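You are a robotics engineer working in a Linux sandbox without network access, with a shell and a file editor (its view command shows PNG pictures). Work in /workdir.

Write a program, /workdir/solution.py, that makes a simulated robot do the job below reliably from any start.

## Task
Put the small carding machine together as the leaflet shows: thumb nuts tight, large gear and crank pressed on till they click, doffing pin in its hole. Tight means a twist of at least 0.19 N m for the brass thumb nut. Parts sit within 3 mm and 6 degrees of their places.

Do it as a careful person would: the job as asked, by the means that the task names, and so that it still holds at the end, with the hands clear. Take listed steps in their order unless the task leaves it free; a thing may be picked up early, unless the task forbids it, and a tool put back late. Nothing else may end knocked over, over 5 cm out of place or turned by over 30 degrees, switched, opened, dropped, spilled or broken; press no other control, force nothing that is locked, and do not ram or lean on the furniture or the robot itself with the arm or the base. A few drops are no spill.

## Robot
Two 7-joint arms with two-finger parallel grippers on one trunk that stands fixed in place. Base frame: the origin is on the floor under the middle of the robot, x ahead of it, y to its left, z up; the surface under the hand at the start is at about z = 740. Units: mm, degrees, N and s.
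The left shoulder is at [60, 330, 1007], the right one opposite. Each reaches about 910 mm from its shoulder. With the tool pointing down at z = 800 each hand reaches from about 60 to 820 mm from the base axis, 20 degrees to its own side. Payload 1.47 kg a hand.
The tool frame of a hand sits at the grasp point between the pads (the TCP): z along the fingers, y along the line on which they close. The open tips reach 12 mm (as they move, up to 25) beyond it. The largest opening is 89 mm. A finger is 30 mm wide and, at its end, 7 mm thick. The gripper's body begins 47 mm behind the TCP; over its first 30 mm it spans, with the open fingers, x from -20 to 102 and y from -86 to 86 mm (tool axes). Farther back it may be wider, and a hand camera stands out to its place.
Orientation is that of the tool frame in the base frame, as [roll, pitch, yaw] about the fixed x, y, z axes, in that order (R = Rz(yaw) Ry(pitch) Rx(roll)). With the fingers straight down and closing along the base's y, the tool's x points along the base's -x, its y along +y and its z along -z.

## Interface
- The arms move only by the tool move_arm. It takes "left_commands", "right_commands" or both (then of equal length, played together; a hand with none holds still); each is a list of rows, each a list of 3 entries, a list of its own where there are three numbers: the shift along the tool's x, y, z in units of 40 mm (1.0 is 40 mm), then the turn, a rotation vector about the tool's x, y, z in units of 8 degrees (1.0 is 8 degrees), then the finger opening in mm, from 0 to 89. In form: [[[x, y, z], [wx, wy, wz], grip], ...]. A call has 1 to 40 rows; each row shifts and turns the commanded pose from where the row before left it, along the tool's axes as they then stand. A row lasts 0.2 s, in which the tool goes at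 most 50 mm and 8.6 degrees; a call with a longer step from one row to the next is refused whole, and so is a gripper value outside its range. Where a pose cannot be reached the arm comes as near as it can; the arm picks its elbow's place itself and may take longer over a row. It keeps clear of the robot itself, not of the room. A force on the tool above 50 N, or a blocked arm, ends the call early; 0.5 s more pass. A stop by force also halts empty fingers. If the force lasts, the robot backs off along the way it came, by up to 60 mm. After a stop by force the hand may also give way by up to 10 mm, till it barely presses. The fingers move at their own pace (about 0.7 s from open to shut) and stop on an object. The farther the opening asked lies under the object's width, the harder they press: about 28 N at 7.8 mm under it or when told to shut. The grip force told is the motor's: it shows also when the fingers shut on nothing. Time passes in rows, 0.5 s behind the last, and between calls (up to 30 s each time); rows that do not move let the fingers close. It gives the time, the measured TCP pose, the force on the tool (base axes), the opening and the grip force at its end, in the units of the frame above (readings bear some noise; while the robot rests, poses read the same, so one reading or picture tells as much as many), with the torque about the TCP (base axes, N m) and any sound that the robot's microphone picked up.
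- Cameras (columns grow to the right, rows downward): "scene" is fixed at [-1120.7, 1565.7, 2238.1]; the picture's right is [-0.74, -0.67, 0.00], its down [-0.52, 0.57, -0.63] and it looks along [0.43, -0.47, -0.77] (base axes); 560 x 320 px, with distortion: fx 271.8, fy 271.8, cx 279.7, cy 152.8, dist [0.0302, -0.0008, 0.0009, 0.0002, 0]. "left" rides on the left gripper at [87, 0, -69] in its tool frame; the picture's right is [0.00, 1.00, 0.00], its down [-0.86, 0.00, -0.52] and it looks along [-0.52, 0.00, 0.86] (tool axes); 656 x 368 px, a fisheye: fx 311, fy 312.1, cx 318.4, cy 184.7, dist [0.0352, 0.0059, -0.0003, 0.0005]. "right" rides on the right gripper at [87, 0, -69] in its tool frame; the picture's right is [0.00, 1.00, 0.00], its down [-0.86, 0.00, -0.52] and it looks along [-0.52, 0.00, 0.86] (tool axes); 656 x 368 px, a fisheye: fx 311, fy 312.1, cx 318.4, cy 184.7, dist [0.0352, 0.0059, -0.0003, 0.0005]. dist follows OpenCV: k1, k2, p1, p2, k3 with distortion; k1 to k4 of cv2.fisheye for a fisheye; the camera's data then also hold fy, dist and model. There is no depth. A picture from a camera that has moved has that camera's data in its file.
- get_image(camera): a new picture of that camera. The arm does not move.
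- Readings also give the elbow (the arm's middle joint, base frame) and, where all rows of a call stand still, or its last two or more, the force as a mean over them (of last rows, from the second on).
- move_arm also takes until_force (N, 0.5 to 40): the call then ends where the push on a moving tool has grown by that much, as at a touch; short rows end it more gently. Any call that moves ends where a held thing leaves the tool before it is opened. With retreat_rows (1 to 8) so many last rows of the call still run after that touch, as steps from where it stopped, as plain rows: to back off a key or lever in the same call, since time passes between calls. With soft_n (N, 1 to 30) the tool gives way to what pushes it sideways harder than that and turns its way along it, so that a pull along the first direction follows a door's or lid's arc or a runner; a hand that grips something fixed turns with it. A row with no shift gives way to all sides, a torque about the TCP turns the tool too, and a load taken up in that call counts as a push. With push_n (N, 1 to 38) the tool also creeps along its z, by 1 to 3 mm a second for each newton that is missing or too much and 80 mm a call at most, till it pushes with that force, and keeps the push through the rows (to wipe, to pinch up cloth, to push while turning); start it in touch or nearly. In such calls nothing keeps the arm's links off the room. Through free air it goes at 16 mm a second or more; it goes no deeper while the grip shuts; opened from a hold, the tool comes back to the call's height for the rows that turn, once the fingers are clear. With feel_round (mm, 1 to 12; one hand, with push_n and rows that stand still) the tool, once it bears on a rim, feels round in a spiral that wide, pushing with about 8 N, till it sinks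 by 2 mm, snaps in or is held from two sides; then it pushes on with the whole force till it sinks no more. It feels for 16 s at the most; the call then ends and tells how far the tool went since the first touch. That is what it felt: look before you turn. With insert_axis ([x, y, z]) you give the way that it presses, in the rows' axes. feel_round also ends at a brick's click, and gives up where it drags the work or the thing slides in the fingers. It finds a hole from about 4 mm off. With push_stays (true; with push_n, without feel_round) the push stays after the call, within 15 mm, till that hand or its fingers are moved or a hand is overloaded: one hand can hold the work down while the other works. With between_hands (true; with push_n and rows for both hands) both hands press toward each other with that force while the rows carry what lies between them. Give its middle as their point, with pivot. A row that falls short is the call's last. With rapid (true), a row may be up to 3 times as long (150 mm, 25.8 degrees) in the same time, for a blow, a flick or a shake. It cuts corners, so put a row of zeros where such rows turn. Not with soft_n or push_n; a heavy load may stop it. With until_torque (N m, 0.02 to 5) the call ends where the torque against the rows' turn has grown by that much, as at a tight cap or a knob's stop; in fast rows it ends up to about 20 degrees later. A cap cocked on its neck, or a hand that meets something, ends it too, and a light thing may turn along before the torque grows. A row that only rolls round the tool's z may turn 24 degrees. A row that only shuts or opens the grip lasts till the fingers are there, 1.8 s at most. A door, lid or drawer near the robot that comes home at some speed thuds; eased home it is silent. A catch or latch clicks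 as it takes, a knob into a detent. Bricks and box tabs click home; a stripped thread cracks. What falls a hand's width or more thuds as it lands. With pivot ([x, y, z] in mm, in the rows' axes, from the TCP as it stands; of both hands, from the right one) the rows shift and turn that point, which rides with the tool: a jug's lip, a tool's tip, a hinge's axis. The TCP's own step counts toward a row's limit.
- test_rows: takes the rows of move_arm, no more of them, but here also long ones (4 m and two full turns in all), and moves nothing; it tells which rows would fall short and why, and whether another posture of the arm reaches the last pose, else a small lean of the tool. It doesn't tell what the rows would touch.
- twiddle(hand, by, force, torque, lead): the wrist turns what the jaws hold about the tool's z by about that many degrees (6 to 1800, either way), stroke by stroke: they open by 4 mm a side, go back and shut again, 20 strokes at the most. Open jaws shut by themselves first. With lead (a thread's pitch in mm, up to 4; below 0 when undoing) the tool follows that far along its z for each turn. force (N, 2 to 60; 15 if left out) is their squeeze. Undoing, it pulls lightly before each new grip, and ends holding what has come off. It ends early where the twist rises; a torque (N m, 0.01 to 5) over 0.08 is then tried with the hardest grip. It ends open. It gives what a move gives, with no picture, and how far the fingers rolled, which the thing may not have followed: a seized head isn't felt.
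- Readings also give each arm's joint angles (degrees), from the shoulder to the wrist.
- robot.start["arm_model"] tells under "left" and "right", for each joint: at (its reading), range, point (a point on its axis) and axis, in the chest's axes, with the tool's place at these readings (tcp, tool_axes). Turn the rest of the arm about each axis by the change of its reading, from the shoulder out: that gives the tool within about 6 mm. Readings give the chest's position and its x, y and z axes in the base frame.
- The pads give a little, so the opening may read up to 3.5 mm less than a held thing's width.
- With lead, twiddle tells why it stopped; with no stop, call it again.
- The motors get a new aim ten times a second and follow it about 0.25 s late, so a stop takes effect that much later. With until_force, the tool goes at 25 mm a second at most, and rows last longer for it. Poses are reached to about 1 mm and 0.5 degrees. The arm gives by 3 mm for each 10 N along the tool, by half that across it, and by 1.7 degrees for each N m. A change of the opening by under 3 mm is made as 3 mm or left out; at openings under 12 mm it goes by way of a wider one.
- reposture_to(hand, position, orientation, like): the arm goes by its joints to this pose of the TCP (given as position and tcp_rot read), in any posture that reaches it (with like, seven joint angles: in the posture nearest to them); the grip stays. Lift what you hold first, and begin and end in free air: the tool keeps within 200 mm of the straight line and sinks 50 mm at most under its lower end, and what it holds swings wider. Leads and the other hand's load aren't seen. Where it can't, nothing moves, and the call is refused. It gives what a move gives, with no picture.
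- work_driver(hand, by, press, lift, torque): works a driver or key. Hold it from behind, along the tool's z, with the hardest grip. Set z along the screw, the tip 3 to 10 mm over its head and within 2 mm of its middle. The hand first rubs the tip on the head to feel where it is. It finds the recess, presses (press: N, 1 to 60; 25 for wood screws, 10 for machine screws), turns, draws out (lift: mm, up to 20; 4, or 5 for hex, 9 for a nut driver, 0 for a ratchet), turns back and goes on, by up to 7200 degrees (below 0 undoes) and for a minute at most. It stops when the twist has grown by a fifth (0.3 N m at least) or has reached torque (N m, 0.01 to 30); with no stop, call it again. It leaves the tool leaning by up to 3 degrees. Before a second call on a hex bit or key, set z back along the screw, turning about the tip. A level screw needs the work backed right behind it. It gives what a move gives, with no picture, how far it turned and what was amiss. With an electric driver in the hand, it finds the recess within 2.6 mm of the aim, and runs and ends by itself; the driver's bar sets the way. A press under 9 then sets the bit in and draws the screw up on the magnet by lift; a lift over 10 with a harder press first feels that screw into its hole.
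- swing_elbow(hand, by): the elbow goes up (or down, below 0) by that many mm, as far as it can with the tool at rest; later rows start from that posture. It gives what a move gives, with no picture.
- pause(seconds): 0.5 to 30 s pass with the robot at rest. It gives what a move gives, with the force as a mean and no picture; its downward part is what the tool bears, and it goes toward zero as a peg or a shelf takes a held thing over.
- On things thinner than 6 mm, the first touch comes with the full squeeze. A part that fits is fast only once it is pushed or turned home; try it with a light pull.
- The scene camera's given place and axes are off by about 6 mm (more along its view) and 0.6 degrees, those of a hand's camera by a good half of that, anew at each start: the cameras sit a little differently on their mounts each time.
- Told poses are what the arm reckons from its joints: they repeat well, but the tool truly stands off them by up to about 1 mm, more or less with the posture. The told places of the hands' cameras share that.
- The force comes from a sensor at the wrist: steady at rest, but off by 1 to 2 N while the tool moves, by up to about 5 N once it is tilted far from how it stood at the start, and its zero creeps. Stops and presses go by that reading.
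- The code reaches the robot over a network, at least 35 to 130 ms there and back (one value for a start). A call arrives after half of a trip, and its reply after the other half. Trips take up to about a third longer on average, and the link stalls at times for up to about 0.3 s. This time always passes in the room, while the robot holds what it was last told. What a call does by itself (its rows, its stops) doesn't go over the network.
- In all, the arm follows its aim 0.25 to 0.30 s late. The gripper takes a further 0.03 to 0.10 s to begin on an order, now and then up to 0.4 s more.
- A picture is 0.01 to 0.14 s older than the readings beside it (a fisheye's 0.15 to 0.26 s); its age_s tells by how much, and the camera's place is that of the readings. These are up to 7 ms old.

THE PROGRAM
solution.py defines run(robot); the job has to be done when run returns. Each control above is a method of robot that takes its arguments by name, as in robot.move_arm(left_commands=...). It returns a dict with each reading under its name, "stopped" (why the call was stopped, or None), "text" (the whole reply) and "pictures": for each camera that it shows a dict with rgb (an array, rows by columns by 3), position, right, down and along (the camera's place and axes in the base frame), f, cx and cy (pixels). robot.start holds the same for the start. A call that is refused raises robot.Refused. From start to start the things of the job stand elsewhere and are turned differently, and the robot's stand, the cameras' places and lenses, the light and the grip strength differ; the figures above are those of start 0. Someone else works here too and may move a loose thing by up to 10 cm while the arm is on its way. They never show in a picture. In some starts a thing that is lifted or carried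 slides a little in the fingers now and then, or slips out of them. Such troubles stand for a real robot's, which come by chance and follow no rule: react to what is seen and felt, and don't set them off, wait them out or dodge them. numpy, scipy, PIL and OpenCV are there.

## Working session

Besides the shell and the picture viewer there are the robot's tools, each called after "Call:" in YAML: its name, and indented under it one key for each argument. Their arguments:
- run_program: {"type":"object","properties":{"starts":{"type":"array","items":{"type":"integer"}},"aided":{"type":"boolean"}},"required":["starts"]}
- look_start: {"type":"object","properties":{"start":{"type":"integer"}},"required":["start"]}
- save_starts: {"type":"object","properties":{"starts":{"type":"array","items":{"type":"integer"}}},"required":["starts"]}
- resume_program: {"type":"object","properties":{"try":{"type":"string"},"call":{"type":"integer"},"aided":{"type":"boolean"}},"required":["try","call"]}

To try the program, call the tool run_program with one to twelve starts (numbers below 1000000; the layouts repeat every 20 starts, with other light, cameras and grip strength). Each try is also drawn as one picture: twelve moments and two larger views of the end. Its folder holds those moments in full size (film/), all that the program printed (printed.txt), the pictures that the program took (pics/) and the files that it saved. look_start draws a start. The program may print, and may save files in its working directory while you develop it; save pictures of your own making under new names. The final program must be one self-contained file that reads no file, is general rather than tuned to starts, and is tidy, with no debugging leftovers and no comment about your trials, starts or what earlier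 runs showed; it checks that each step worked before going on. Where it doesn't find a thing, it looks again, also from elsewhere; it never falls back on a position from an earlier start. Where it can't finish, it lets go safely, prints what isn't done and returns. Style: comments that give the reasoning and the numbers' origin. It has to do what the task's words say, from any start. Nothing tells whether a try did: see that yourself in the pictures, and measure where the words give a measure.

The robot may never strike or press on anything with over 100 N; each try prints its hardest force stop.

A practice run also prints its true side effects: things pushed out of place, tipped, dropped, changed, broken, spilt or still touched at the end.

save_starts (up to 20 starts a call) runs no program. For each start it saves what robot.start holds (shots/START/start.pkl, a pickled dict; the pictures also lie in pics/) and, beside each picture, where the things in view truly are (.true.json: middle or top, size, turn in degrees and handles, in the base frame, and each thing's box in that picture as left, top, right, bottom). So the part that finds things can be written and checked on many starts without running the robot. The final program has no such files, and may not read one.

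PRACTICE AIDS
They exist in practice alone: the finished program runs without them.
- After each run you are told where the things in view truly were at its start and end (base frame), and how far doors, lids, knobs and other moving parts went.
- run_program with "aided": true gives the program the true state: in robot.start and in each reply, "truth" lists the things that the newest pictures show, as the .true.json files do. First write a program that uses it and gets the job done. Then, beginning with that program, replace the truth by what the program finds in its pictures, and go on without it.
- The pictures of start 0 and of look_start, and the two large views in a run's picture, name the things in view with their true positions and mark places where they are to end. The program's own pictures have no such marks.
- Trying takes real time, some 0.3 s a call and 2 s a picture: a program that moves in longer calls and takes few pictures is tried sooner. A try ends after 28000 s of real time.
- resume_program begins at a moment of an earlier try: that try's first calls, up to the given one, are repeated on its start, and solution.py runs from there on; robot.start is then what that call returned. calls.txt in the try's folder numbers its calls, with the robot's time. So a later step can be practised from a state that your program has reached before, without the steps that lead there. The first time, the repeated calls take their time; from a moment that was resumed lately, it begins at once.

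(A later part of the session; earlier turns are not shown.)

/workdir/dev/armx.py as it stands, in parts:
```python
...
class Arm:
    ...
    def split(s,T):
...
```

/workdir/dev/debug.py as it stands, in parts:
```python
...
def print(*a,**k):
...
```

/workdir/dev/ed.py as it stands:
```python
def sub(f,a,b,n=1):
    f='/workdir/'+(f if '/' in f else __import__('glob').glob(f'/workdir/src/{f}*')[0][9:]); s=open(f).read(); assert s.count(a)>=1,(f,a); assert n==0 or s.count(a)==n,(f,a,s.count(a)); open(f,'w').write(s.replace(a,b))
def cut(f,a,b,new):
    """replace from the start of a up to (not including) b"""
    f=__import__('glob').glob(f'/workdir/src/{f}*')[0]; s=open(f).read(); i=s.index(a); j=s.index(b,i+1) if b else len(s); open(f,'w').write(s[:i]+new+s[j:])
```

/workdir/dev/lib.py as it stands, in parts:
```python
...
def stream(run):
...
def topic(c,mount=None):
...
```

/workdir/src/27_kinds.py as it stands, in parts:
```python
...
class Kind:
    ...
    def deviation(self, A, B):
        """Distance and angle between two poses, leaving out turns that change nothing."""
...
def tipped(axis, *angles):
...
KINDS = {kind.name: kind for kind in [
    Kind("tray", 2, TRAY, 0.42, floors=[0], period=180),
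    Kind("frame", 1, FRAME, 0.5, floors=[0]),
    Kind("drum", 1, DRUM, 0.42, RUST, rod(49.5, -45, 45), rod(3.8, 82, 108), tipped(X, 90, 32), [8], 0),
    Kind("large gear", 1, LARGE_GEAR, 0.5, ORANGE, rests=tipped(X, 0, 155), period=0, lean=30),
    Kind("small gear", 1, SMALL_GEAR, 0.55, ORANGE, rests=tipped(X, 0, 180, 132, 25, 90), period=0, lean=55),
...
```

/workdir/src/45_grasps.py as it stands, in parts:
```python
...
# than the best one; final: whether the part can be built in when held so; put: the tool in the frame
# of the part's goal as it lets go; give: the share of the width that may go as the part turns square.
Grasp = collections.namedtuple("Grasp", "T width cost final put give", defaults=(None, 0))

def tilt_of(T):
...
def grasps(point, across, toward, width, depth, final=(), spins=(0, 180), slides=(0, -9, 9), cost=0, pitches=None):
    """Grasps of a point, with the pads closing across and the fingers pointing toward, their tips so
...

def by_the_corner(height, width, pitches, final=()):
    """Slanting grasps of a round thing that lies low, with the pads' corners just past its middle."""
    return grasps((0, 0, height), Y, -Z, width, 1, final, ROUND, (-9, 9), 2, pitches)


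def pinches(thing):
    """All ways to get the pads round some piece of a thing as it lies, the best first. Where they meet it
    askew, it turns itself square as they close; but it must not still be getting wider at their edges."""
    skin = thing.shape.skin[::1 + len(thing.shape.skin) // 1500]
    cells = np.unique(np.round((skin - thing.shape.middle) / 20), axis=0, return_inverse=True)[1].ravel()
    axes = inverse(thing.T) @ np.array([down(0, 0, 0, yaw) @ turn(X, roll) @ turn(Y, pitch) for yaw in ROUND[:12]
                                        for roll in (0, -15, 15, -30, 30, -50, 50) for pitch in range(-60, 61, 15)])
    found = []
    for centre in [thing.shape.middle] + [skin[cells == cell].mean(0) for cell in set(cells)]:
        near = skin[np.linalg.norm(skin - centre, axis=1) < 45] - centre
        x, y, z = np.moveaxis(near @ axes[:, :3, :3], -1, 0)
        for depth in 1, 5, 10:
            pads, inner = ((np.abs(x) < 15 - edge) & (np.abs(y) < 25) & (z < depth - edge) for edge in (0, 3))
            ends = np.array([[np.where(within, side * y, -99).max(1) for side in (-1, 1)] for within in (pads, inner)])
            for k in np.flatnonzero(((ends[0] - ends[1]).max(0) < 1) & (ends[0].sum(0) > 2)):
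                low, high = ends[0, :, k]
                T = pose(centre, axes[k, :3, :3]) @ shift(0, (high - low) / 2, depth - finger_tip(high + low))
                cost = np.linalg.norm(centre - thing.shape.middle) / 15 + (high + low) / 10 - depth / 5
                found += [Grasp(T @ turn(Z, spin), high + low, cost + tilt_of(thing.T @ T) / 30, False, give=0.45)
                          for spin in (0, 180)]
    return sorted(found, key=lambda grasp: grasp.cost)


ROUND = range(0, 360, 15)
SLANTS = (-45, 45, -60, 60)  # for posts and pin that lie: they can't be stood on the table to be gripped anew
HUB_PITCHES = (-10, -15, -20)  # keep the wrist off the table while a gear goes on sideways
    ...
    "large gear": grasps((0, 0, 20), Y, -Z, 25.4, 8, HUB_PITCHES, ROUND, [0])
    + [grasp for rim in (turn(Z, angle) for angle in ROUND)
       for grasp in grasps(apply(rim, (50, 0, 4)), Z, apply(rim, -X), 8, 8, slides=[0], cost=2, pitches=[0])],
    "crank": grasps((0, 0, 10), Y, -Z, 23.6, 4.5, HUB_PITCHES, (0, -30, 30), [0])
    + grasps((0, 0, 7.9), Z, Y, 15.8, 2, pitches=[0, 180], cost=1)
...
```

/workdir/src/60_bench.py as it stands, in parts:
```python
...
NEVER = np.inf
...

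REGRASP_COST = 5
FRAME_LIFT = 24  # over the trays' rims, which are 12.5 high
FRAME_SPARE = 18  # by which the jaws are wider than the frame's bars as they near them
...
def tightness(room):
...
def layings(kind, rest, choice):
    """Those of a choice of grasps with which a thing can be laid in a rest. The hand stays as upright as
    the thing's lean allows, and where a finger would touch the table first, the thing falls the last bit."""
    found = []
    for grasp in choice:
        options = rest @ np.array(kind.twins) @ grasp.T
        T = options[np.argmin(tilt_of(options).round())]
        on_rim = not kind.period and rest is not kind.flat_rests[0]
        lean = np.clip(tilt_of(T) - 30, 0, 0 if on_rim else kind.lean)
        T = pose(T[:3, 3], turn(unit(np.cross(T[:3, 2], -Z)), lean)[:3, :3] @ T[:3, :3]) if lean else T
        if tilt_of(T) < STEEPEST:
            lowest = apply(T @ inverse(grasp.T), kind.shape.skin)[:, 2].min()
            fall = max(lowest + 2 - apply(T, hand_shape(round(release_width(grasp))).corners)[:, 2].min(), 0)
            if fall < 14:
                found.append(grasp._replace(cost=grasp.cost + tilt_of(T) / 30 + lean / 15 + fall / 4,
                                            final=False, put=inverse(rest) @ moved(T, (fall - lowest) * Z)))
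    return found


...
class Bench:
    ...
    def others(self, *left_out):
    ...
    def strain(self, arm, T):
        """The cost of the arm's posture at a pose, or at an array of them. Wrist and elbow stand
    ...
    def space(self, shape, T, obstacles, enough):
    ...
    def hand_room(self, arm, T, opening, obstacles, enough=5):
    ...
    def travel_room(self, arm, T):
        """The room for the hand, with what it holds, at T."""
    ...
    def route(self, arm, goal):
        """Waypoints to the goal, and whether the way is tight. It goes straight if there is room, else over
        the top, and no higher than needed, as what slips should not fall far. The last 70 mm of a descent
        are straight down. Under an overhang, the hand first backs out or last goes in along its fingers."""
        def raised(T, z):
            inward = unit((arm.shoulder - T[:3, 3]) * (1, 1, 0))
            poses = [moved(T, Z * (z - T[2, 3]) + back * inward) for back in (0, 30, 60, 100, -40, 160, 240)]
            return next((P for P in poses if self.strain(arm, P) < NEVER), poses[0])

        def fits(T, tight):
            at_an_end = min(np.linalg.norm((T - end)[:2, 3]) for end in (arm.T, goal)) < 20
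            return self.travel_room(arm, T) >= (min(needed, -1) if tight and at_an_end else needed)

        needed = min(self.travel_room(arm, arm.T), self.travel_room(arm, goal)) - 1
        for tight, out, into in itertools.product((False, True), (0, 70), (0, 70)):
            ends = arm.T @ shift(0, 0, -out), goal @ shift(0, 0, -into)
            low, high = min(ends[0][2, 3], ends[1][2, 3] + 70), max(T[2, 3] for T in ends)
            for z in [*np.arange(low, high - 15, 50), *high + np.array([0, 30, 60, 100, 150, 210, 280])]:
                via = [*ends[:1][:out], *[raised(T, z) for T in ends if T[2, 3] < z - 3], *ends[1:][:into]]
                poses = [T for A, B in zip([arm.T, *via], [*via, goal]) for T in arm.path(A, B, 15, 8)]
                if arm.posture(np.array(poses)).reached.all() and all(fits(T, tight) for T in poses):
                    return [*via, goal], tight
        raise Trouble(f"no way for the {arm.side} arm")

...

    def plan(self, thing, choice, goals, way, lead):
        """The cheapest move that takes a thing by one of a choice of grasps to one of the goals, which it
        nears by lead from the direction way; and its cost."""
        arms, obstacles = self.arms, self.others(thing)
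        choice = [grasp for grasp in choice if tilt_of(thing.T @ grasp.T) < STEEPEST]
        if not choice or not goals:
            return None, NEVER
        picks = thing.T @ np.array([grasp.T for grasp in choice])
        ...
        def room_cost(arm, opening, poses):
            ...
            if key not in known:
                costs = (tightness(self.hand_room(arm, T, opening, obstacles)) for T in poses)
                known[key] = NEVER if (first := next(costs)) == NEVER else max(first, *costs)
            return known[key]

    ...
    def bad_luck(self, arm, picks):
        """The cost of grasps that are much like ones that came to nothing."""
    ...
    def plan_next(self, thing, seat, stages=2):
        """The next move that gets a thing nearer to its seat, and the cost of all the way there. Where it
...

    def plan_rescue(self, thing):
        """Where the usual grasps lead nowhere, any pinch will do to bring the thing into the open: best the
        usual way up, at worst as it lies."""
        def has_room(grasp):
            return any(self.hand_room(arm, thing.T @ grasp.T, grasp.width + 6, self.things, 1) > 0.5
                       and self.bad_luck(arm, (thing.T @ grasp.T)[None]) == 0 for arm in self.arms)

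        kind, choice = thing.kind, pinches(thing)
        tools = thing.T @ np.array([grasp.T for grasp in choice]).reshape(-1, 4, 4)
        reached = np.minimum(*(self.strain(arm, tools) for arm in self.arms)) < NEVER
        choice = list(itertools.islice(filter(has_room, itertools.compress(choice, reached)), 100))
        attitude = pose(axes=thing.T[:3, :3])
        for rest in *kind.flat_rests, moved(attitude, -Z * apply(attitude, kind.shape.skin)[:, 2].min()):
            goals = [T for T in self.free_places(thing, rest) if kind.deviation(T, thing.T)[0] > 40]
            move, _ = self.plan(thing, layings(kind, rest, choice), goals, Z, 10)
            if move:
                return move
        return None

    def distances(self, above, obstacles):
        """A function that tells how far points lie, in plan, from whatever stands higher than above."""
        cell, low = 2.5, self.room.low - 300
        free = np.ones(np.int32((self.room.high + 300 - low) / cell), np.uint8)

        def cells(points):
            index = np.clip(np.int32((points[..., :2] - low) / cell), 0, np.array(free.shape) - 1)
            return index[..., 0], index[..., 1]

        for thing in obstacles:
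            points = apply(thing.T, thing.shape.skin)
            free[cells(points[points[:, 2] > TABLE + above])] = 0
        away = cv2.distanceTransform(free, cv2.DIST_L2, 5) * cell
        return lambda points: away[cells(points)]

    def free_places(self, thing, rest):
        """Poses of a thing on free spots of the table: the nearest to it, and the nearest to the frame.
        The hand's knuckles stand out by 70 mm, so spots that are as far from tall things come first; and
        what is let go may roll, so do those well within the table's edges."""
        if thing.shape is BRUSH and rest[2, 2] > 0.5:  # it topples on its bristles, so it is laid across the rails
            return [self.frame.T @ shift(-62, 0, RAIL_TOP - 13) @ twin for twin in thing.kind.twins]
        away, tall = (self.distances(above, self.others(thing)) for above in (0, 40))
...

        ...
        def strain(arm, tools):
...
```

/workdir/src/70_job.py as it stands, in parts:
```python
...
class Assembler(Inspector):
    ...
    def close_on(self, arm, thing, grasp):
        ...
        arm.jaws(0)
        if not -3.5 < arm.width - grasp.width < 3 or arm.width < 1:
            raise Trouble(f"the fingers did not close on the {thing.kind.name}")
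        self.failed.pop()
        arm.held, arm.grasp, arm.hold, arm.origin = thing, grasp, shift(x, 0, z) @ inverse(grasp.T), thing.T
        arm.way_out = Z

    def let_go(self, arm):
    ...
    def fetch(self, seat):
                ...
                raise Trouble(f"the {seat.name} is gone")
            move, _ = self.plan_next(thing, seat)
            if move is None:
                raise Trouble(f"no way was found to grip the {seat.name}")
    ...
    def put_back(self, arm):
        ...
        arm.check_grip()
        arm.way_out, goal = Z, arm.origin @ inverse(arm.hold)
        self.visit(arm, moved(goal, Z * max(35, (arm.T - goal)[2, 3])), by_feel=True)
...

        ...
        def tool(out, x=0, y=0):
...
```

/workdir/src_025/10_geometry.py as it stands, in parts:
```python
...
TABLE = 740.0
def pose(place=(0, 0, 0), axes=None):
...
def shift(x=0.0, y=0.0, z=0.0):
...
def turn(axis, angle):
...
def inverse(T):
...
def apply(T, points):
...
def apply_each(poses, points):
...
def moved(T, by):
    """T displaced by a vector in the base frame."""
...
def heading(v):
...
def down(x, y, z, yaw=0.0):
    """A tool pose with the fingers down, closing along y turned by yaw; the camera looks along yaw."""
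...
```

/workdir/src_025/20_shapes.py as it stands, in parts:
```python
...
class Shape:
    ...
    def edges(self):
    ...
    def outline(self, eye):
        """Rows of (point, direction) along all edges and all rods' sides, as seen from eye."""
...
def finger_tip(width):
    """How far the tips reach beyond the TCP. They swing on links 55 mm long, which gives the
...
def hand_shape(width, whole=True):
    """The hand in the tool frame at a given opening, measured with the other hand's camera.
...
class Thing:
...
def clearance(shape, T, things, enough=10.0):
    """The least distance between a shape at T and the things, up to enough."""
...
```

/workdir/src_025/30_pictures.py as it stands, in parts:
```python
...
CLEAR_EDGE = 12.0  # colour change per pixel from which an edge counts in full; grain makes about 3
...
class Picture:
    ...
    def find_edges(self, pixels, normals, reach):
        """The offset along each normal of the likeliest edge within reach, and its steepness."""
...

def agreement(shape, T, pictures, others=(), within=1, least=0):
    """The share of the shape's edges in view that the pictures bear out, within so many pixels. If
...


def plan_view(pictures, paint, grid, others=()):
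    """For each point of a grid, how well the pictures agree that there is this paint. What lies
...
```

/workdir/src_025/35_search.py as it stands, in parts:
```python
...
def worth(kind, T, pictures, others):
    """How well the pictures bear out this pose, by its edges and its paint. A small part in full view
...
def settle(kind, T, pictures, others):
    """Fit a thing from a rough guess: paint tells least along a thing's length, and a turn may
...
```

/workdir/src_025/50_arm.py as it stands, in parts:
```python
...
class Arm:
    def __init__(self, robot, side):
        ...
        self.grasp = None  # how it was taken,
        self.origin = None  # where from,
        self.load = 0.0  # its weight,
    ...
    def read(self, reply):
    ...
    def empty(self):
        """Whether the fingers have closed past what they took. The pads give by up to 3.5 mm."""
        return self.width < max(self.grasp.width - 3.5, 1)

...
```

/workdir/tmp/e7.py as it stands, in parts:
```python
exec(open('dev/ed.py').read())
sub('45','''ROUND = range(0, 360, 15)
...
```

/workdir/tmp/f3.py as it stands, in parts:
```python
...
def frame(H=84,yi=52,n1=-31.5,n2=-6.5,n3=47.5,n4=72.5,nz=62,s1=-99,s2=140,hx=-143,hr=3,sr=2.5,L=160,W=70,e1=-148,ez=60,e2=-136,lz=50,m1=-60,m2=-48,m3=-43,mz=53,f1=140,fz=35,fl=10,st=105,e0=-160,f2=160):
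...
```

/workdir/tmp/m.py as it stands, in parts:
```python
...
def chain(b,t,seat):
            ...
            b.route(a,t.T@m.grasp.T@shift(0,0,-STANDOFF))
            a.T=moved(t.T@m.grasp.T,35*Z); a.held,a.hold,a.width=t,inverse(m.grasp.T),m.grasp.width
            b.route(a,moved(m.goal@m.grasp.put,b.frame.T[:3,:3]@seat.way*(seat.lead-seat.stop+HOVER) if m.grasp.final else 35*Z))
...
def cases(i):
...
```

```bash
cd /workdir; cat > tmp/e8.py <<'E'
exec(open('dev/ed.py').read())
cut('45','def pinches(thing):','ROUND = range','''def pinches(thing):
    """All ways to get the pads round some piece of a thing as it lies: the tool's poses, the widths and
    the costs. Where the pads meet it askew, it turns itself square as they close; but it must not still be
    getting wider at their edges."""
    skin = apply(thing.T, thing.shape.skin[::1 + len(thing.shape.skin) // 1500])
    cells = np.unique((skin - thing.middle) @ thing.T[:3, :3] // 20, axis=0, return_inverse=True)[1].ravel()
    turns = np.array([down(0, 0, 0, yaw) @ turn(X, roll) @ turn(Y, pitch) for yaw in range(0, 180, 15)
                      for roll in (0, -15, 15, -30, 30, -50, 50) for pitch in range(-60, 61, 15)])
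    found = []
    for centre in [thing.middle] + [skin[cells == cell].mean(0) for cell in set(cells)]:
        x, y, z = np.moveaxis((skin[np.linalg.norm(skin - centre, axis=1) < 45] - centre) @ turns[:, :3, :3], -1, 0)
        for depth in 1, 5, 10:
            ends, inner_ends = (np.array([
                np.where((np.abs(x) < 15 - edge) & (np.abs(y) < 25) & (z < depth - edge), side * y, -99).max(1)
                for side in (-1, 1)]) for edge in (0, 3))
            good = ((ends - inner_ends).max(0) < 1) & (ends.sum(0) > 2)
            tools, widths = moved(turns[good], centre), ends.sum(0)[good]
            tools[:, :3, 3] += (tools[:, :3, 1] * (widths / 2 - ends[0, good])[:, None]
                                + tools[:, :3, 2] * (depth - finger_tip(widths))[:, None])
            costs = np.linalg.norm(centre - thing.middle) / 15 + widths / 10 - depth / 5 + tilt_of(tools) / 30
            found += [(tools @ turn(Z, spin), widths, costs) for spin in (0, 180)]
    return map(np.concatenate, zip(*found))


''')
cut('60','    def plan_rescue(self, thing):','    def free_places(','''    def plan_rescue(self, thing):
        """Where the usual grasps lead nowhere, any pinch will do to bring the thing into the open: best the
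        usual way up, at worst as it lies. The plan's relief sorts out most of the many pinches quickly."""
        kind, (tools, widths, costs) = thing.kind, pinches(thing)
        tops, cells = self.relief(self.others(thing))
        tops = ndimage.grey_erosion(ndimage.grey_closing(tops, 3), 3)
        for width in set(widths.round()):
            these = np.flatnonzero(widths.round() == width)
            corners = apply_each(tools[these], hand_shape(int(width) + 6).corners)
            costs[these[(corners[..., 2] < tops[cells(corners)]).any(1)]] = NEVER
        left = np.flatnonzero(costs < NEVER)
        costs[left] += np.minimum(*(self.strain(arm, tools[left]) + self.bad_luck(arm, tools[left]) for arm in self.arms))
        choice = list(itertools.islice((
            Grasp(inverse(thing.T) @ tools[k], widths[k], costs[k], False, give=0.45) for k in np.argsort(costs)[:4000]
            if costs[k] < NEVER and self.space(hand_shape(round(widths[k] + 6)), tools[k], self.things, 1) > 0.5), 100))
        attitude = pose(axes=thing.T[:3, :3])
        for rest in *kind.flat_rests, moved(attitude, -Z * apply(attitude, kind.shape.skin)[:, 2].min()):
            goals = [T for T in self.free_places(thing, rest) if kind.deviation(T, thing.T)[0] > 40]
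            move, _ = self.plan(thing, layings(kind, rest, choice), goals, Z, 10)
            if move:
                return move
        return None

    def relief(self, obstacles):
        """How high things stand in the cells of a plan, and a function that gives the cells of points."""
        low = self.room.low - 300
        tops = np.full(np.int32((self.room.high + 300 - low) / CELL), TABLE)

        def cells(points):
            index = np.clip(np.int32((points[..., :2] - low) / CELL), 0, np.array(tops.shape) - 1)
            return index[..., 0], index[..., 1]

        for thing in obstacles:
            points = apply(thing.T, thing.shape.skin)
            np.maximum.at(tops, cells(points), points[:, 2])
        return tops, cells

    def distances(self, above, obstacles):
        """A function that tells how far points lie, in plan, from whatever stands higher than above."""
        tops, cells = self.relief(obstacles)
        away = cv2.distanceTransform(np.uint8(tops <= TABLE + above), cv2.DIST_L2, 5) * CELL
        return lambda points: away[cells(points)]

''')
sub('60','''REGRASP_COST = 5
''','''CELL = 2.5  # of the table's plan
REGRASP_COST = 5
''')
E
python3 tmp/e8.py; export OMP_NUM_THREADS=1; (F=tmp/bad1.txt timeout 500 python3 tmp/m.py 2 4 > tmp/o1 2>&1 & F=tmp/bad1.txt timeout 500 python3 tmp/m.py 12 14 > tmp/o2 2>&1; wait); cat tmp/o1 tmp/o2 | cut -c1-150
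```

```text
ok 2/0 block at [493 184 751] f [-36 101 11] up [-0. -0. -1.] tray 6 ['l-1', 'r39', 'l19', 'r0'] 50s
ok 2/1 block at [581 169 751] f [53 93 11] up [ 0. 0. -1.] frame 4 ['l-1', 'l29', 'l19', 'l0'] 43s
ok 2/3 block at [493 179 752] f [-36 96 12] up [ 0. 1. -0.] frame 7 ['l-1', 'r19', 'l0'] 20s
ok 2/15 nut at [603 -25 751] f [ 92 -97 11] up [0. 0.78 0.62] frame 12 ['r-1', 'r27', 'r18', 'l1'] 71s
BAD 2/22 post at [553 179 747] f [ 24 101 7] up [-0. 1. -0.] frame 1 ['NONE'] 3s
ok 2/25 brush at [644 82 820] f [124 13 80] up [0.37 0.65 0.66] frame -0 ['l-1', 'l0'] 7s
ok 4/0 block at [574 -88 759] f [ 56 -23 19] up [-0. 0. -1.] frame -0 ['r-1', 'r42', 'r20', 'r0'] 39s
ok 4/1 block at [585 33 751] f [57 99 11] up [ 0. -0. 1.] frame 11 ['r-1', 'r0'] 10s
ok 4/3 block at [546 34 751] f [18 96 11] up [-0. 0. 1.] frame 7 ['r-1', 'r0'] 9s
ok 4/12 nut at [331 -37 749] f [-190 7 9] up [ 0. 0. -1.] frame 17 ['r-1', 'r26', 'r17', 'r0'] 81s
ok 4/15 nut at [540 46 749] f [ 11 108 9] up [ 0. -0. 1.] tray 8 ['r-1', 'r0'] 28s
BAD 4/18 largegear at [ 508 -195 754] f [ -1 -135 14] up [-0. 0. 1.] frame 5 ['r1', 'NOWAYheld'] 2s
ok 4/22 post at [529 117 753] f [ -6 177 13] up [0. 1. 0.] rack 1 ['l-1', 'l30', 'l16'] 19s
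ok 4/23 post at [528 87 756] f [ -5 147 16] up [0. 0.99 0.15] rack 2 ['l-1', 'l26', 'l11'] 27s
ok 4/24 brush at [594 48 753] f [ 64 114 13] up [-0.09 -0. 1. ] rack 3 ['l-1', 'r0'] 18s
ok 4/26 pin at [522 113 755] f [-14 172 15] up [-0. 0.99 0.12] tray -0 ['l-1', 'l11'] 23s
BAD 12/1 block at [551 74 758] f [ 1 94 18] up [ 0.55 0. -0.83] rack 1 ['NONE'] 4s
BAD 12/2 block at [463 -29 761] f [-87 -9 21] up [-0. 1. -0.] frame -0 ['NONE'] 6s
ok 12/3 block at [504 70 759] f [-46 90 19] up [ 0.24 0.89 -0.39] frame 0 ['r-1', 'r28', 'r18', 'r0'] 39s
ok 12/9 roller at [488 -42 822] f [-62 -22 82] up [ 0. 0.95 -0.3 ] pan -0 ['l-1', 'l7'] 35s
BAD 12/11 rail at [586 66 749] f [36 86 9] up [ 0. -0.41 0.91] frame 1 ['NONE'] 4s
BAD 12/12 nut at [422 -49 804] f [-128 -29 64] up [0. 0.77 0.64] pan 0 ['NONE'] 23s
ok 12/13 nut at [676 71 749] f [126 91 9] up [ 0. -0. -1.] tray 0 ['l-1', 'l31', 'l22', 'l2'] 20s
BAD 12/15 nut at [569 72 753] f [19 92 13] up [ 0. 1. -0.] tray 2 ['NONE'] 3s
BAD 12/18 largegear at [ 504 -352 760] f [ -46 -332 20] up [ 0. -0. -1.] tray -0 ['r-1', 'NONE'] 54s
BAD 12/22 post at [574 67 747] f [24 87 7] up [ 0. 1. -0.] frame 1 ['NONE'] 3s
ok 12/23 post at [596 87 759] f [ 46 107 19] up [ 0. 1. -0.] rack 0 ['l-1', 'l14'] 16s
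ok 12/26 pin at [538 103 757] f [-12 123 17] up [0. 0.99 0.14] frame 1 ['r-1', 'r21', 'r7'] 34s
ok 14/1 block at [485 145 752] f [ 0 85 12] up [-0. 1. 0.] frame 3 ['l-1', 'r19', 'l1'] 14s
ok 14/3 block at [461 150 751] f [-24 90 11] up [-0. -0. 1.] frame 4 ['r-1', 'l1'] 8s
ok 14/4 pan at [525 173 799] f [ 40 113 59] up [0.94 0.05 0.34] block -0 ['l-1', 'l3'] 6s
ok 14/5 pan at [444 80 810] f [-41 20 70] up [-0.67 -0.15 -0.73] frame -0 ['l-1', 'l2'] 31s
ok 14/13 nut at [508 211 755] f [ 23 151 15] up [-0. 0. -1.] tray -0 ['l-1', 'r27', 'r18', 'l1'] 56s
BAD 14/15 nut at [606 30 758] f [121 -30 18] up [ 0. 0. -1.] frame -0 ['NONE'] 7s
BAD 14/22 post at [489 76 826] f [ 4 16 86] up [0. 1. 0.] roller -0 ['NONE'] 12s
ok 14/24 brush at [526 199 764] f [ 41 139 24] up [ 0.88 -0.07 0.46] tray -0 ['l-1', 'l0'] 6s
ok 14/26 pin at [399 172 752] f [-86 112 12] up [-0. 1. -0.07] frame 2 ['l-1', 'l11'] 10s
```

```bash
cd /workdir; cat > tmp/e9.py <<'E'
exec(open('dev/ed.py').read())
sub('45','(np.abs(y) < 25)','(np.abs(y) < span)')
sub('45','''    found = []
    for centre in [thing.middle]''','''    found, span = [], 40 if thing.shape.radius < 40 else 25  # the jaws go round all of a small thing
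    for centre in [thing.middle]''')
sub('45','''give: the share of the width that may go as the part turns square.
Grasp = collections.namedtuple("Grasp", "T width cost final put give", defaults=(None, 0))''','''give: the share of the width that may go as the part turns square between
# the pads; square: what T then becomes, if that is known.
Grasp = collections.namedtuple("Grasp", "T width cost final put give square", defaults=(None, 0, None))''')
sub('45','''def by_the_corner(''','''def by_the_rim(angle, slant):
    """Grasps of the large gear's rim. Where it stands on its hub, the hand has to come at it slanting."""
    point, ways = apply(turn(Z, angle), (53, 0, 4)), [turn(Z, angle) @ turn(Y, tilt) for tilt in (slant, 0)]
    askew, square = (grasps(point, apply(R, Z), apply(R, -X), 8 + slant / 4, 6, slides=[0], cost=2, pitches=[0]) for R in ways)
    return [grasp._replace(give=slant / 80, square=other.T) for grasp, other in zip(askew, square)]


def by_the_corner(''')
cut('45','''    + [grasp for rim in (turn(Z, angle) for angle in ROUND)''','''    "crank":''','''    + [grasp for angle in ROUND for slant in (0, 35) for grasp in by_the_rim(angle, slant)],
''')
sub('27','rests=tipped(X, 0, 155), period=0','rests=tipped(X, 0, 180), period=0')
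sub('60','''        options = rest @ np.array(kind.twins) @ grasp.T
''','''        held = grasp.T if grasp.square is None else grasp.square
        options = rest @ np.array(kind.twins) @ held
''')
sub('60','apply(T @ inverse(grasp.T), kind.shape.skin)','apply(T @ inverse(held), kind.shape.skin)')
sub('60','''Under an overhang, the hand first backs out or last goes in along its fingers."""''','''From under an overhang, the hand gets out along its fingers or away from the frame."""''')
sub('60','''        needed = min(self.travel_room(arm, arm.T), self.travel_room(arm, goal)) - 1
        for tight, out, into in itertools.product((False, True), (0, 70), (0, 70)):
            ends = arm.T @ shift(0, 0, -out), goal @ shift(0, 0, -into)
''','''        def escapes(T):
            across = self.frame.T[:3, 1]
            return T, T @ shift(0, 0, -70), moved(T, 50 * across * np.sign((T - self.frame.T)[:3, 3] @ across))

        needed = min(self.travel_room(arm, arm.T), self.travel_room(arm, goal)) - 1
        for tight, *ends in itertools.product((False, True), escapes(arm.T), escapes(goal)):
''')
sub('60','''                via = [*ends[:1][:out], *[raised(T, z) for T in ends if T[2, 3] < z - 3], *ends[1:][:into]]
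''','''                via = [ends[0], *[raised(T, z) for T in ends if T[2, 3] < z - 3], ends[1]]
                via = [T for T in via if T is not arm.T and T is not goal]
''')
sub('70','''        if not -3.5 < arm.width - grasp.width < 3 or arm.width < 1:''','''        if not -3.5 - grasp.give * grasp.width < arm.width - grasp.width < 3 or arm.width < 1:''')
sub('70','''        arm.held, arm.grasp, arm.hold, arm.origin = thing, grasp, shift(x, 0, z) @ inverse(grasp.T), thing.T
        arm.way_out = Z
''','''        arm.held, arm.grasp, arm.origin, arm.way_out = thing, grasp, arm.T, Z
        arm.hold = shift(x, 0, z) @ inverse(grasp.T if grasp.square is None else grasp.square)
''')
sub('70','arm.way_out, goal = Z, arm.origin @ inverse(arm.hold)','arm.way_out, goal = Z, arm.origin')
sub('50','self.origin = None  # where from,','self.origin = None  # where the tool was then,')
sub('50','return self.width < max(self.grasp.width - 3.5, 1)','return self.width < max((1 - self.grasp.give) * self.grasp.width - 3.5, 1)')
sub('70','''            move, _ = self.plan_next(thing, seat)
''','''            move = self.plan_next(thing, seat)[0] or self.plan_rescue(thing)
''')
E
python3 tmp/e9.py; sed -i 's/inverse(m.grasp.T),m.grasp.width/inverse(m.grasp.T if m.grasp.square is None else m.grasp.square),m.grasp.width/' tmp/m.py;  export OMP_NUM_THREADS=1; (K="la" timeout 500 python3 tmp/m.py 4 5 11 12 13 15 > tmp/o1 2>&1 & K=po F=tmp/bad1.txt timeout 500 python3 tmp/m.py 0 1 2 3 12 14 > tmp/o2 2>&1; wait); cat tmp/o1 tmp/o2 | cut -c1-150
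```

```text
ok 4/18 largegear at [ 508 -195 754] f [ -1 -135 14] up [-0. 0. 1.] frame 5 ['r1'] 2s
ok 4/19 largegear at [ 474 -396 806] f [ -17 -339 66] up [0. 1. 0.] tray -0 ['r12', 'r1'] 2s
ok 5/18 largegear at [457 -69 754] f [ -50 -204 14] up [-0. 0. 1.] tray 3 ['r1'] 1s
ok 5/19 largegear at [ 399 -123 754] f [-104 -263 14] up [ 0. 0. -1.] tray 7 ['r16', 'r1'] 6s
ok 11/18 largegear at [446 -80 754] f [ -39 -140 14] up [-0. -0. 1.] frame 10 ['r1'] 2s
ok 11/19 largegear at [ 421 -143 766] f [ -64 -203 26] up [ 0. -0. 1.] tray -0 ['r1'] 1s
ok 12/18 largegear at [ 504 -352 760] f [ -46 -332 20] up [ 0. -0. -1.] tray -0 ['r13', 'r1'] 2s
ok 12/19 largegear at [ 508 -224 754] f [ -42 -204 14] up [ 0. -0. 1.] frame 30 ['r1'] 0s
ok 13/18 largegear at [ 495 -151 754] f [ -15 -161 14] up [ 0. -0. -1.] frame 30 ['r16', 'r1'] 5s
ok 13/19 largegear at [ 477 -134 754] f [ -33 -144 14] up [-0. -0. 1.] frame 14 ['r1'] 1s
ok 15/18 largegear at [ 421 -166 760] f [ -64 -226 20] up [-0. 0. -1.] tray -0 ['r15', 'r1'] 5s
ok 15/19 largegear at [ 434 -136 766] f [ -51 -196 26] up [0. 0.05 1. ] tray -0 ['r1'] 0s
BAD 0/22 post at [493 72 829] f [ 3 12 89] up [ 0. 1. -0.09] roller -0 ['NONE'] 12s
ok 0/23 post at [526 234 753] f [ 36 174 13] up [-0. 1. 0.] tray -0 ['l-1', 'l9'] 14s
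BAD 1/22 post at [579 74 843] f [ 55 -62 103] up [-0. 1. -0.] rail -0 ['NONE'] 8s
ok 1/23 post at [615 236 747] f [ 76 103 7] up [-0. 1. 0.] frame 2 ['l-1', 'r19'] 54s
BAD 2/22 post at [553 179 747] f [ 24 101 7] up [-0. 1. -0.] frame 1 ['NONE'] 2s
BAD 3/22 post at [449 37 832] f [ 2 -23 92] up [0. 0.97 0.25] roller -0 ['NONE'] 15s
BAD 3/23 post at [466 167 747] f [ 31 105 7] up [-0. 1. -0.] rack 8 ['NONE'] 2s
BAD 12/22 post at [574 67 747] f [24 87 7] up [ 0. 1. -0.] frame 1 ['NONE'] 2s
ok 12/23 post at [596 87 759] f [ 46 107 19] up [ 0. 1. -0.] rack 0 ['l-1', 'l14'] 16s
BAD 14/22 post at [489 76 826] f [ 4 16 86] up [0. 1. 0.] roller -0 ['NONE'] 12s
```

```bash
cd /workdir; cat > tmp/dbg.py <<'E'
import sys; B=sys.argv[1:]
exec(open('tmp/m.py').read().split("if __name__=='__main__':\n  for i in map(int,A)")[0])
for c in B:
    i,jj=map(int,c.split('/'))
    for b,j,t,seat in cases(i):
        if j!=jj: continue
        tools,w,costs=pinches(t); st=np.minimum(*(b.strain(a,tools) for a in b.arms)); idx=np.flatnonzero(st<NEVER); rng=np.random.default_rng(0); idx=rng.permutation(idx)[:3000]
        r=np.array([[b.space(hand_shape(round(w[k]+6)),tools[k],o,1) for o in ([t],b.others(t))] for k in idx])
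        print(c,len(w),'reach',(st<NEVER).sum(),'widths',np.unique((w//10*10).astype(int),return_counts=True),'self ok',(r[:,0]>.5).mean().round(2),'others ok',(r[:,1]>.5).mean().round(3))
        for n in np.argsort(-r.min(1))[:3]:
            k=idx[n]; H=hand_shape(round(w[k]+6)); o=min(b.things,key=lambda o:clearance(H,tools[k],[o],5)); F=inverse(b.frame.T)@tools[k]
            print('   w',w[k].round(),r[n],'tcp',F[:3,3].round(),'z',F[:3,2].round(2),'y',F[:3,1].round(2),o.kind.name)
E
OMP_NUM_THREADS=1 python3 tmp/dbg.py 1/22 2/22 12/2 0/22
```

```text
1/22 22294 reach 17420 widths (array([ 0, 10, 20, 30, 40, 50, 60, 70]), array([  128, 11738,  2040,  1132,  4422,   890,  1890,    54])) self ok 0.63 others ok 0.0
   w 14.0 [1.   0.35] tcp [ 90. -78. 119.] z [-0.42  0.51 -0.75] y [-0.15 -0.85 -0.5 ] small gear
   w 14.0 [1.   0.21] tcp [ 87. -73. 121.] z [-0.21  0.29 -0.93] y [0.17 0.95 0.26] drum
   w 14.0 [1.   0.16] tcp [ 82. -74. 125.] z [ 0.04  0.25 -0.97] y [-0.17 -0.95 -0.26] drum
2/22 23194 reach 19525 widths (array([ 0, 10, 20, 30, 40, 50, 60, 70]), array([  140, 12124,  2664,  1114,  4200,   928,  1970,    54])) self ok 0.01 others ok 0.0
   w 14.0 [-3.05 -3.05] tcp [32. 80. 29.] z [-0.1   0.54 -0.84] y [0.79 0.55 0.26] drum
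   w 14.0 [-3.07 -3.07] tcp [28. 96. 25.] z [ 0.15 -0.21 -0.97] y [ 0.82  0.57 -0.  ] roller
   w 17.0 [-3.09 -3.09] tcp [  5. 123.  22.] z [ 0.66 -0.56 -0.5 ] y [-0.64 -0.77  0.  ] post
12/2 19618 reach 18544 widths (array([10, 20, 30, 40]), array([  18, 2046, 9338, 8216])) self ok 0.26 others ok 0.0
   w 34.0 [ 1.   -1.24] tcp [-94.  -4.  46.] z [ 0.22  0.13 -0.97] y [0.84 0.48 0.26] frame
   w 34.0 [ 1.   -1.64] tcp [-91.  -2.  53.] z [-0.  0. -1.] y [-0.87 -0.5   0.  ] frame
   w 38.0 [ 1.   -2.03] tcp [-91.  -5.  48.] z [ 0.18 -0.18 -0.97] y [ 0.71  0.71 -0.  ] frame
0/22 21752 reach 19786 widths (array([ 0, 10, 20, 30, 40, 50, 60, 70]), array([  114, 11318,  1984,  1156,  4518,   814,  1778,    70])) self ok 0.67 others ok 0.0
   w 45.0 [-2.26 -2.68] tcp [-10.  24. 109.] z [ 0.5   0.   -0.87] y [ 0. -1.  0.] rail
   w 45.0 [-2.27 -2.68] tcp [-11.  24. 109.] z [ 0.71  0.   -0.71] y [ 0. -1.  0.] rail
   w 46.0 [-2.86 -3.02] tcp [ -7.  24. 109.] z [ 0.26  0.   -0.97] y [0. 1. 0.] roller
```

```bash
cd /workdir; cat > tmp/e10.py <<'E'
exec(open('dev/ed.py').read())
# pinches
sub('45','''for yaw in range(0, 180, 15)
''','''for yaw in np.arange(0, 180, 15) + along
''')
sub('45','''    turns = np.array([down(''','''    along = heading(max(thing.T[:3, :3].T * (thing.shape.high - thing.shape.low)[:, None], key=lambda v: v[:2] @ v[:2]))
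    turns = np.array([down(''')
sub('45','for depth in 1, 5, 10:','for depth in -3, 1, 5, 10:')
sub('60','def plan(self, thing, choice, goals, way, lead):','def plan(self, thing, choice, goals, way, lead, leeway=0):')
sub('60','tightness(self.hand_room(arm, T, opening, obstacles)) for T in poses','tightness(self.hand_room(arm, T, opening, obstacles) + leeway) for T in poses')
cut('60','    def plan_rescue(self, thing):','    def relief(','''    def plan_rescue(self, thing):
        """Where the usual grasps lead nowhere, any pinch will do to bring the thing into the open: best the
        usual way up, at worst as it lies. The plan's relief sorts out most of the many pinches quickly.
        The hand's shape is on the safe side, so at a pinch it may seem to touch by 2 mm."""
        kind, (tools, widths, costs) = thing.kind, pinches(thing)
        tops, cells = self.relief(self.others(thing))
        tops = ndimage.grey_erosion(ndimage.grey_closing(tops, 3), 3)
        for width in set(widths.round()):
            these = np.flatnonzero(widths.round() == width)
            corners = apply_each(tools[these], hand_shape(int(width) + 6).corners)
            costs[these[(corners[..., 2] < tops[cells(corners)] - 2).any(1)]] = NEVER
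        left = np.flatnonzero(costs < NEVER)
        costs[left] += np.minimum(*(self.strain(arm, tools[left]) + self.bad_luck(arm, tools[left]) for arm in self.arms))
        rooms = {}
        for k in np.argsort(costs)[:min(np.isfinite(costs).sum(), 4000)]:
            hand = hand_shape(round(widths[k] + 6))
            if (room := self.space(hand, tools[k], self.others(thing), 1)) > -2 and clearance(hand, tools[k], [thing], 1) > 0.5:
                rooms[k] = room
            if len(rooms) == 600:
                break
        attitude = pose(axes=thing.T[:3, :3])
        for leeway, rest in itertools.product(
                (0, 2.5), [*kind.flat_rests, moved(attitude, -Z * apply(attitude, kind.shape.skin)[:, 2].min())]):
            choice = [Grasp(inverse(thing.T) @ tools[k], widths[k], costs[k], False, give=0.45)
                      for k in rooms if rooms[k] + leeway > 0.5][:100]
            goals = [T for T in self.free_places(thing, rest) if kind.deviation(T, thing.T)[0] > 40]
            move, _ = self.plan(thing, layings(kind, rest, choice), goals, Z, 10, leeway)
            if move:
                return move
        return None

''')
# search
cut('30','def agreement(','def plan_view(','''def matches(shape, T, pictures, others=(), within=1):
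    """For each of the shape's edge points in view, how well a picture bears it out within so many pixels."""
    found = [np.zeros(3)]
    for picture in pictures:
        _, _, pixels, normals = picture.outline(shape, T, others)
        if len(pixels):
            offsets, steepness = picture.find_edges(pixels, normals, 2 * within)
            found.append(np.minimum(steepness / CLEAR_EDGE, 1) * np.exp(-(offsets / within) ** 2))
    return np.concatenate(found)


def agreement(shape, T, pictures, others=(), within=1, least=0):
    """The share of those points that are borne out. If fewer than least are in view, the rest count against it."""
    found = matches(shape, T, pictures, others, within)
    return found.sum() / max(len(found), least)


''')
E
python3 tmp/e10.py; cat > tmp/ev.py <<'E'
# same-place variants: worth and evidence
exec(open('dev/lib.py').read())
CUBE=[pose(axes=R) for R in Rotation.create_group('O').as_matrix()]
def case(run,ps,name,near=None):
    S=stream(run); P=[topic(S[p]) for p in ps]; th=[Thing(KINDS[n].shape,T,KINDS[n]) for n,T,s in S[ps[-1]+(near is None)]['things']]
    c=P[0].tool[:3,3] if near is None else near
    t=min((t for t in th if t.kind.name==name),key=lambda t:np.linalg.norm((t.middle-c)[:2])); return P,t,[o for o in th if o is not t]
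if __name__=='__main__':
  for run,ps,name in [('025_start113',[35,36],'block'),('025_start113',[61,62],'block'),('025_start113',[65,66],'block'),('025_start116',[48,49],'block'),('025_start116',[52,53],'block'),('025_start116',[58,59],'block'),('025_start116',[64,65],'block'),('025_start114',[50,51],'block'),('025_start113',[43,44],'block')]:
    P,t,O=case(run,ps,name); k=t.kind; M=pose(k.shape.middle); seen=[]; out=[]
    for R in CUBE:
        T=t.T@M@R@inverse(M)
        if any(k.deviation(T,U)[1]<20 for U in seen): continue
        seen.append(T); T=settle(k,T,P,O); m=matches(k.shape,T,P,O); out.append((round((m-.3).sum()),round(worth(k,T,P,O),2),T[:3,2].round(1).tolist(),round(T[2,0],1)))
    print(run[-3:],ps,*sorted(out,reverse=True)[:4])
E
python3 tmp/ev.py | sed 's/np.float64//g; s/, /,/g'
```

```text
113 [35,36] (159,(0.49),[0.0,0.0,1.0],(-0.0)) (127,(0.52),[0.0,0.0,-1.0],(-0.0)) (50,(0.36),[-0.0,-1.0,0.1],(-1.0)) (46,(0.32),[1.0,-0.1,0.0],(1.0))
113 [61,62] (108,(0.52),[1.0,-0.1,0.0],(0.0)) (84,(0.5),[-1.0,0.1,-0.0],(-0.0)) (37,(0.36),[0.1,1.0,-0.0],(-0.0)) (26,(0.31),[-0.1,-0.0,-1.0],(0.1))
113 [65,66] (103,(0.51),[1.0,-0.1,-0.0],(-0.0)) (81,(0.5),[-1.0,0.1,0.0],(-0.0)) (34,(0.33),[-0.1,-1.0,0.1],(-1.0)) (31,(0.35),[0.1,1.0,-0.0],(-0.0))
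116 [48,49] (91,(0.49),[0.8,0.6,0.0],(-1.0)) (88,(0.5),[-0.8,-0.6,-0.0],(1.0)) (52,(0.35),[0.6,-0.8,0.0],(-1.0)) (51,(0.35),[-0.6,0.8,-0.0],(-1.0))
116 [52,53] (96,(0.5),[0.8,0.6,0.0],(1.0)) (86,(0.47),[-0.8,-0.6,-0.0],(-1.0)) (51,(0.36),[-0.6,0.8,0.0],(-1.0)) (49,(0.35),[0.6,-0.8,-0.0],(-1.0))
116 [58,59] (135,(0.6),[-1.0,0.0,-0.0],(-0.0)) (95,(0.48),[1.0,-0.0,0.0],(0.0)) (32,(0.35),[-1.0,0.0,-0.0],(1.0)) (30,(0.33),[-0.0,-1.0,-0.1],(0.0))
116 [64,65] (134,(0.59),[-1.0,0.0,-0.0],(-0.0)) (94,(0.47),[1.0,-0.0,0.0],(0.0)) (33,(0.35),[-1.0,0.0,-0.0],(1.0)) (30,(0.32),[-0.0,1.0,0.1],(-0.1))
114 [50,51] (97,(0.52),[1.0,0.1,-0.1],(1.0)) (79,(0.49),[-1.0,-0.1,0.1],(-1.0)) (53,(0.38),[0.1,-1.0,0.1],(-1.0)) (44,(0.38),[-0.2,1.0,-0.1],(-1.0))
113 [43,44] (166,(0.52),[0.0,0.0,1.0],(0.0)) (150,(0.54),[-0.0,0.0,-1.0],(0.0)) (42,(0.34),[-0.0,1.0,-0.1],(-1.0)) (34,(0.32),[-1.0,-0.0,0.0],(-0.0))
```

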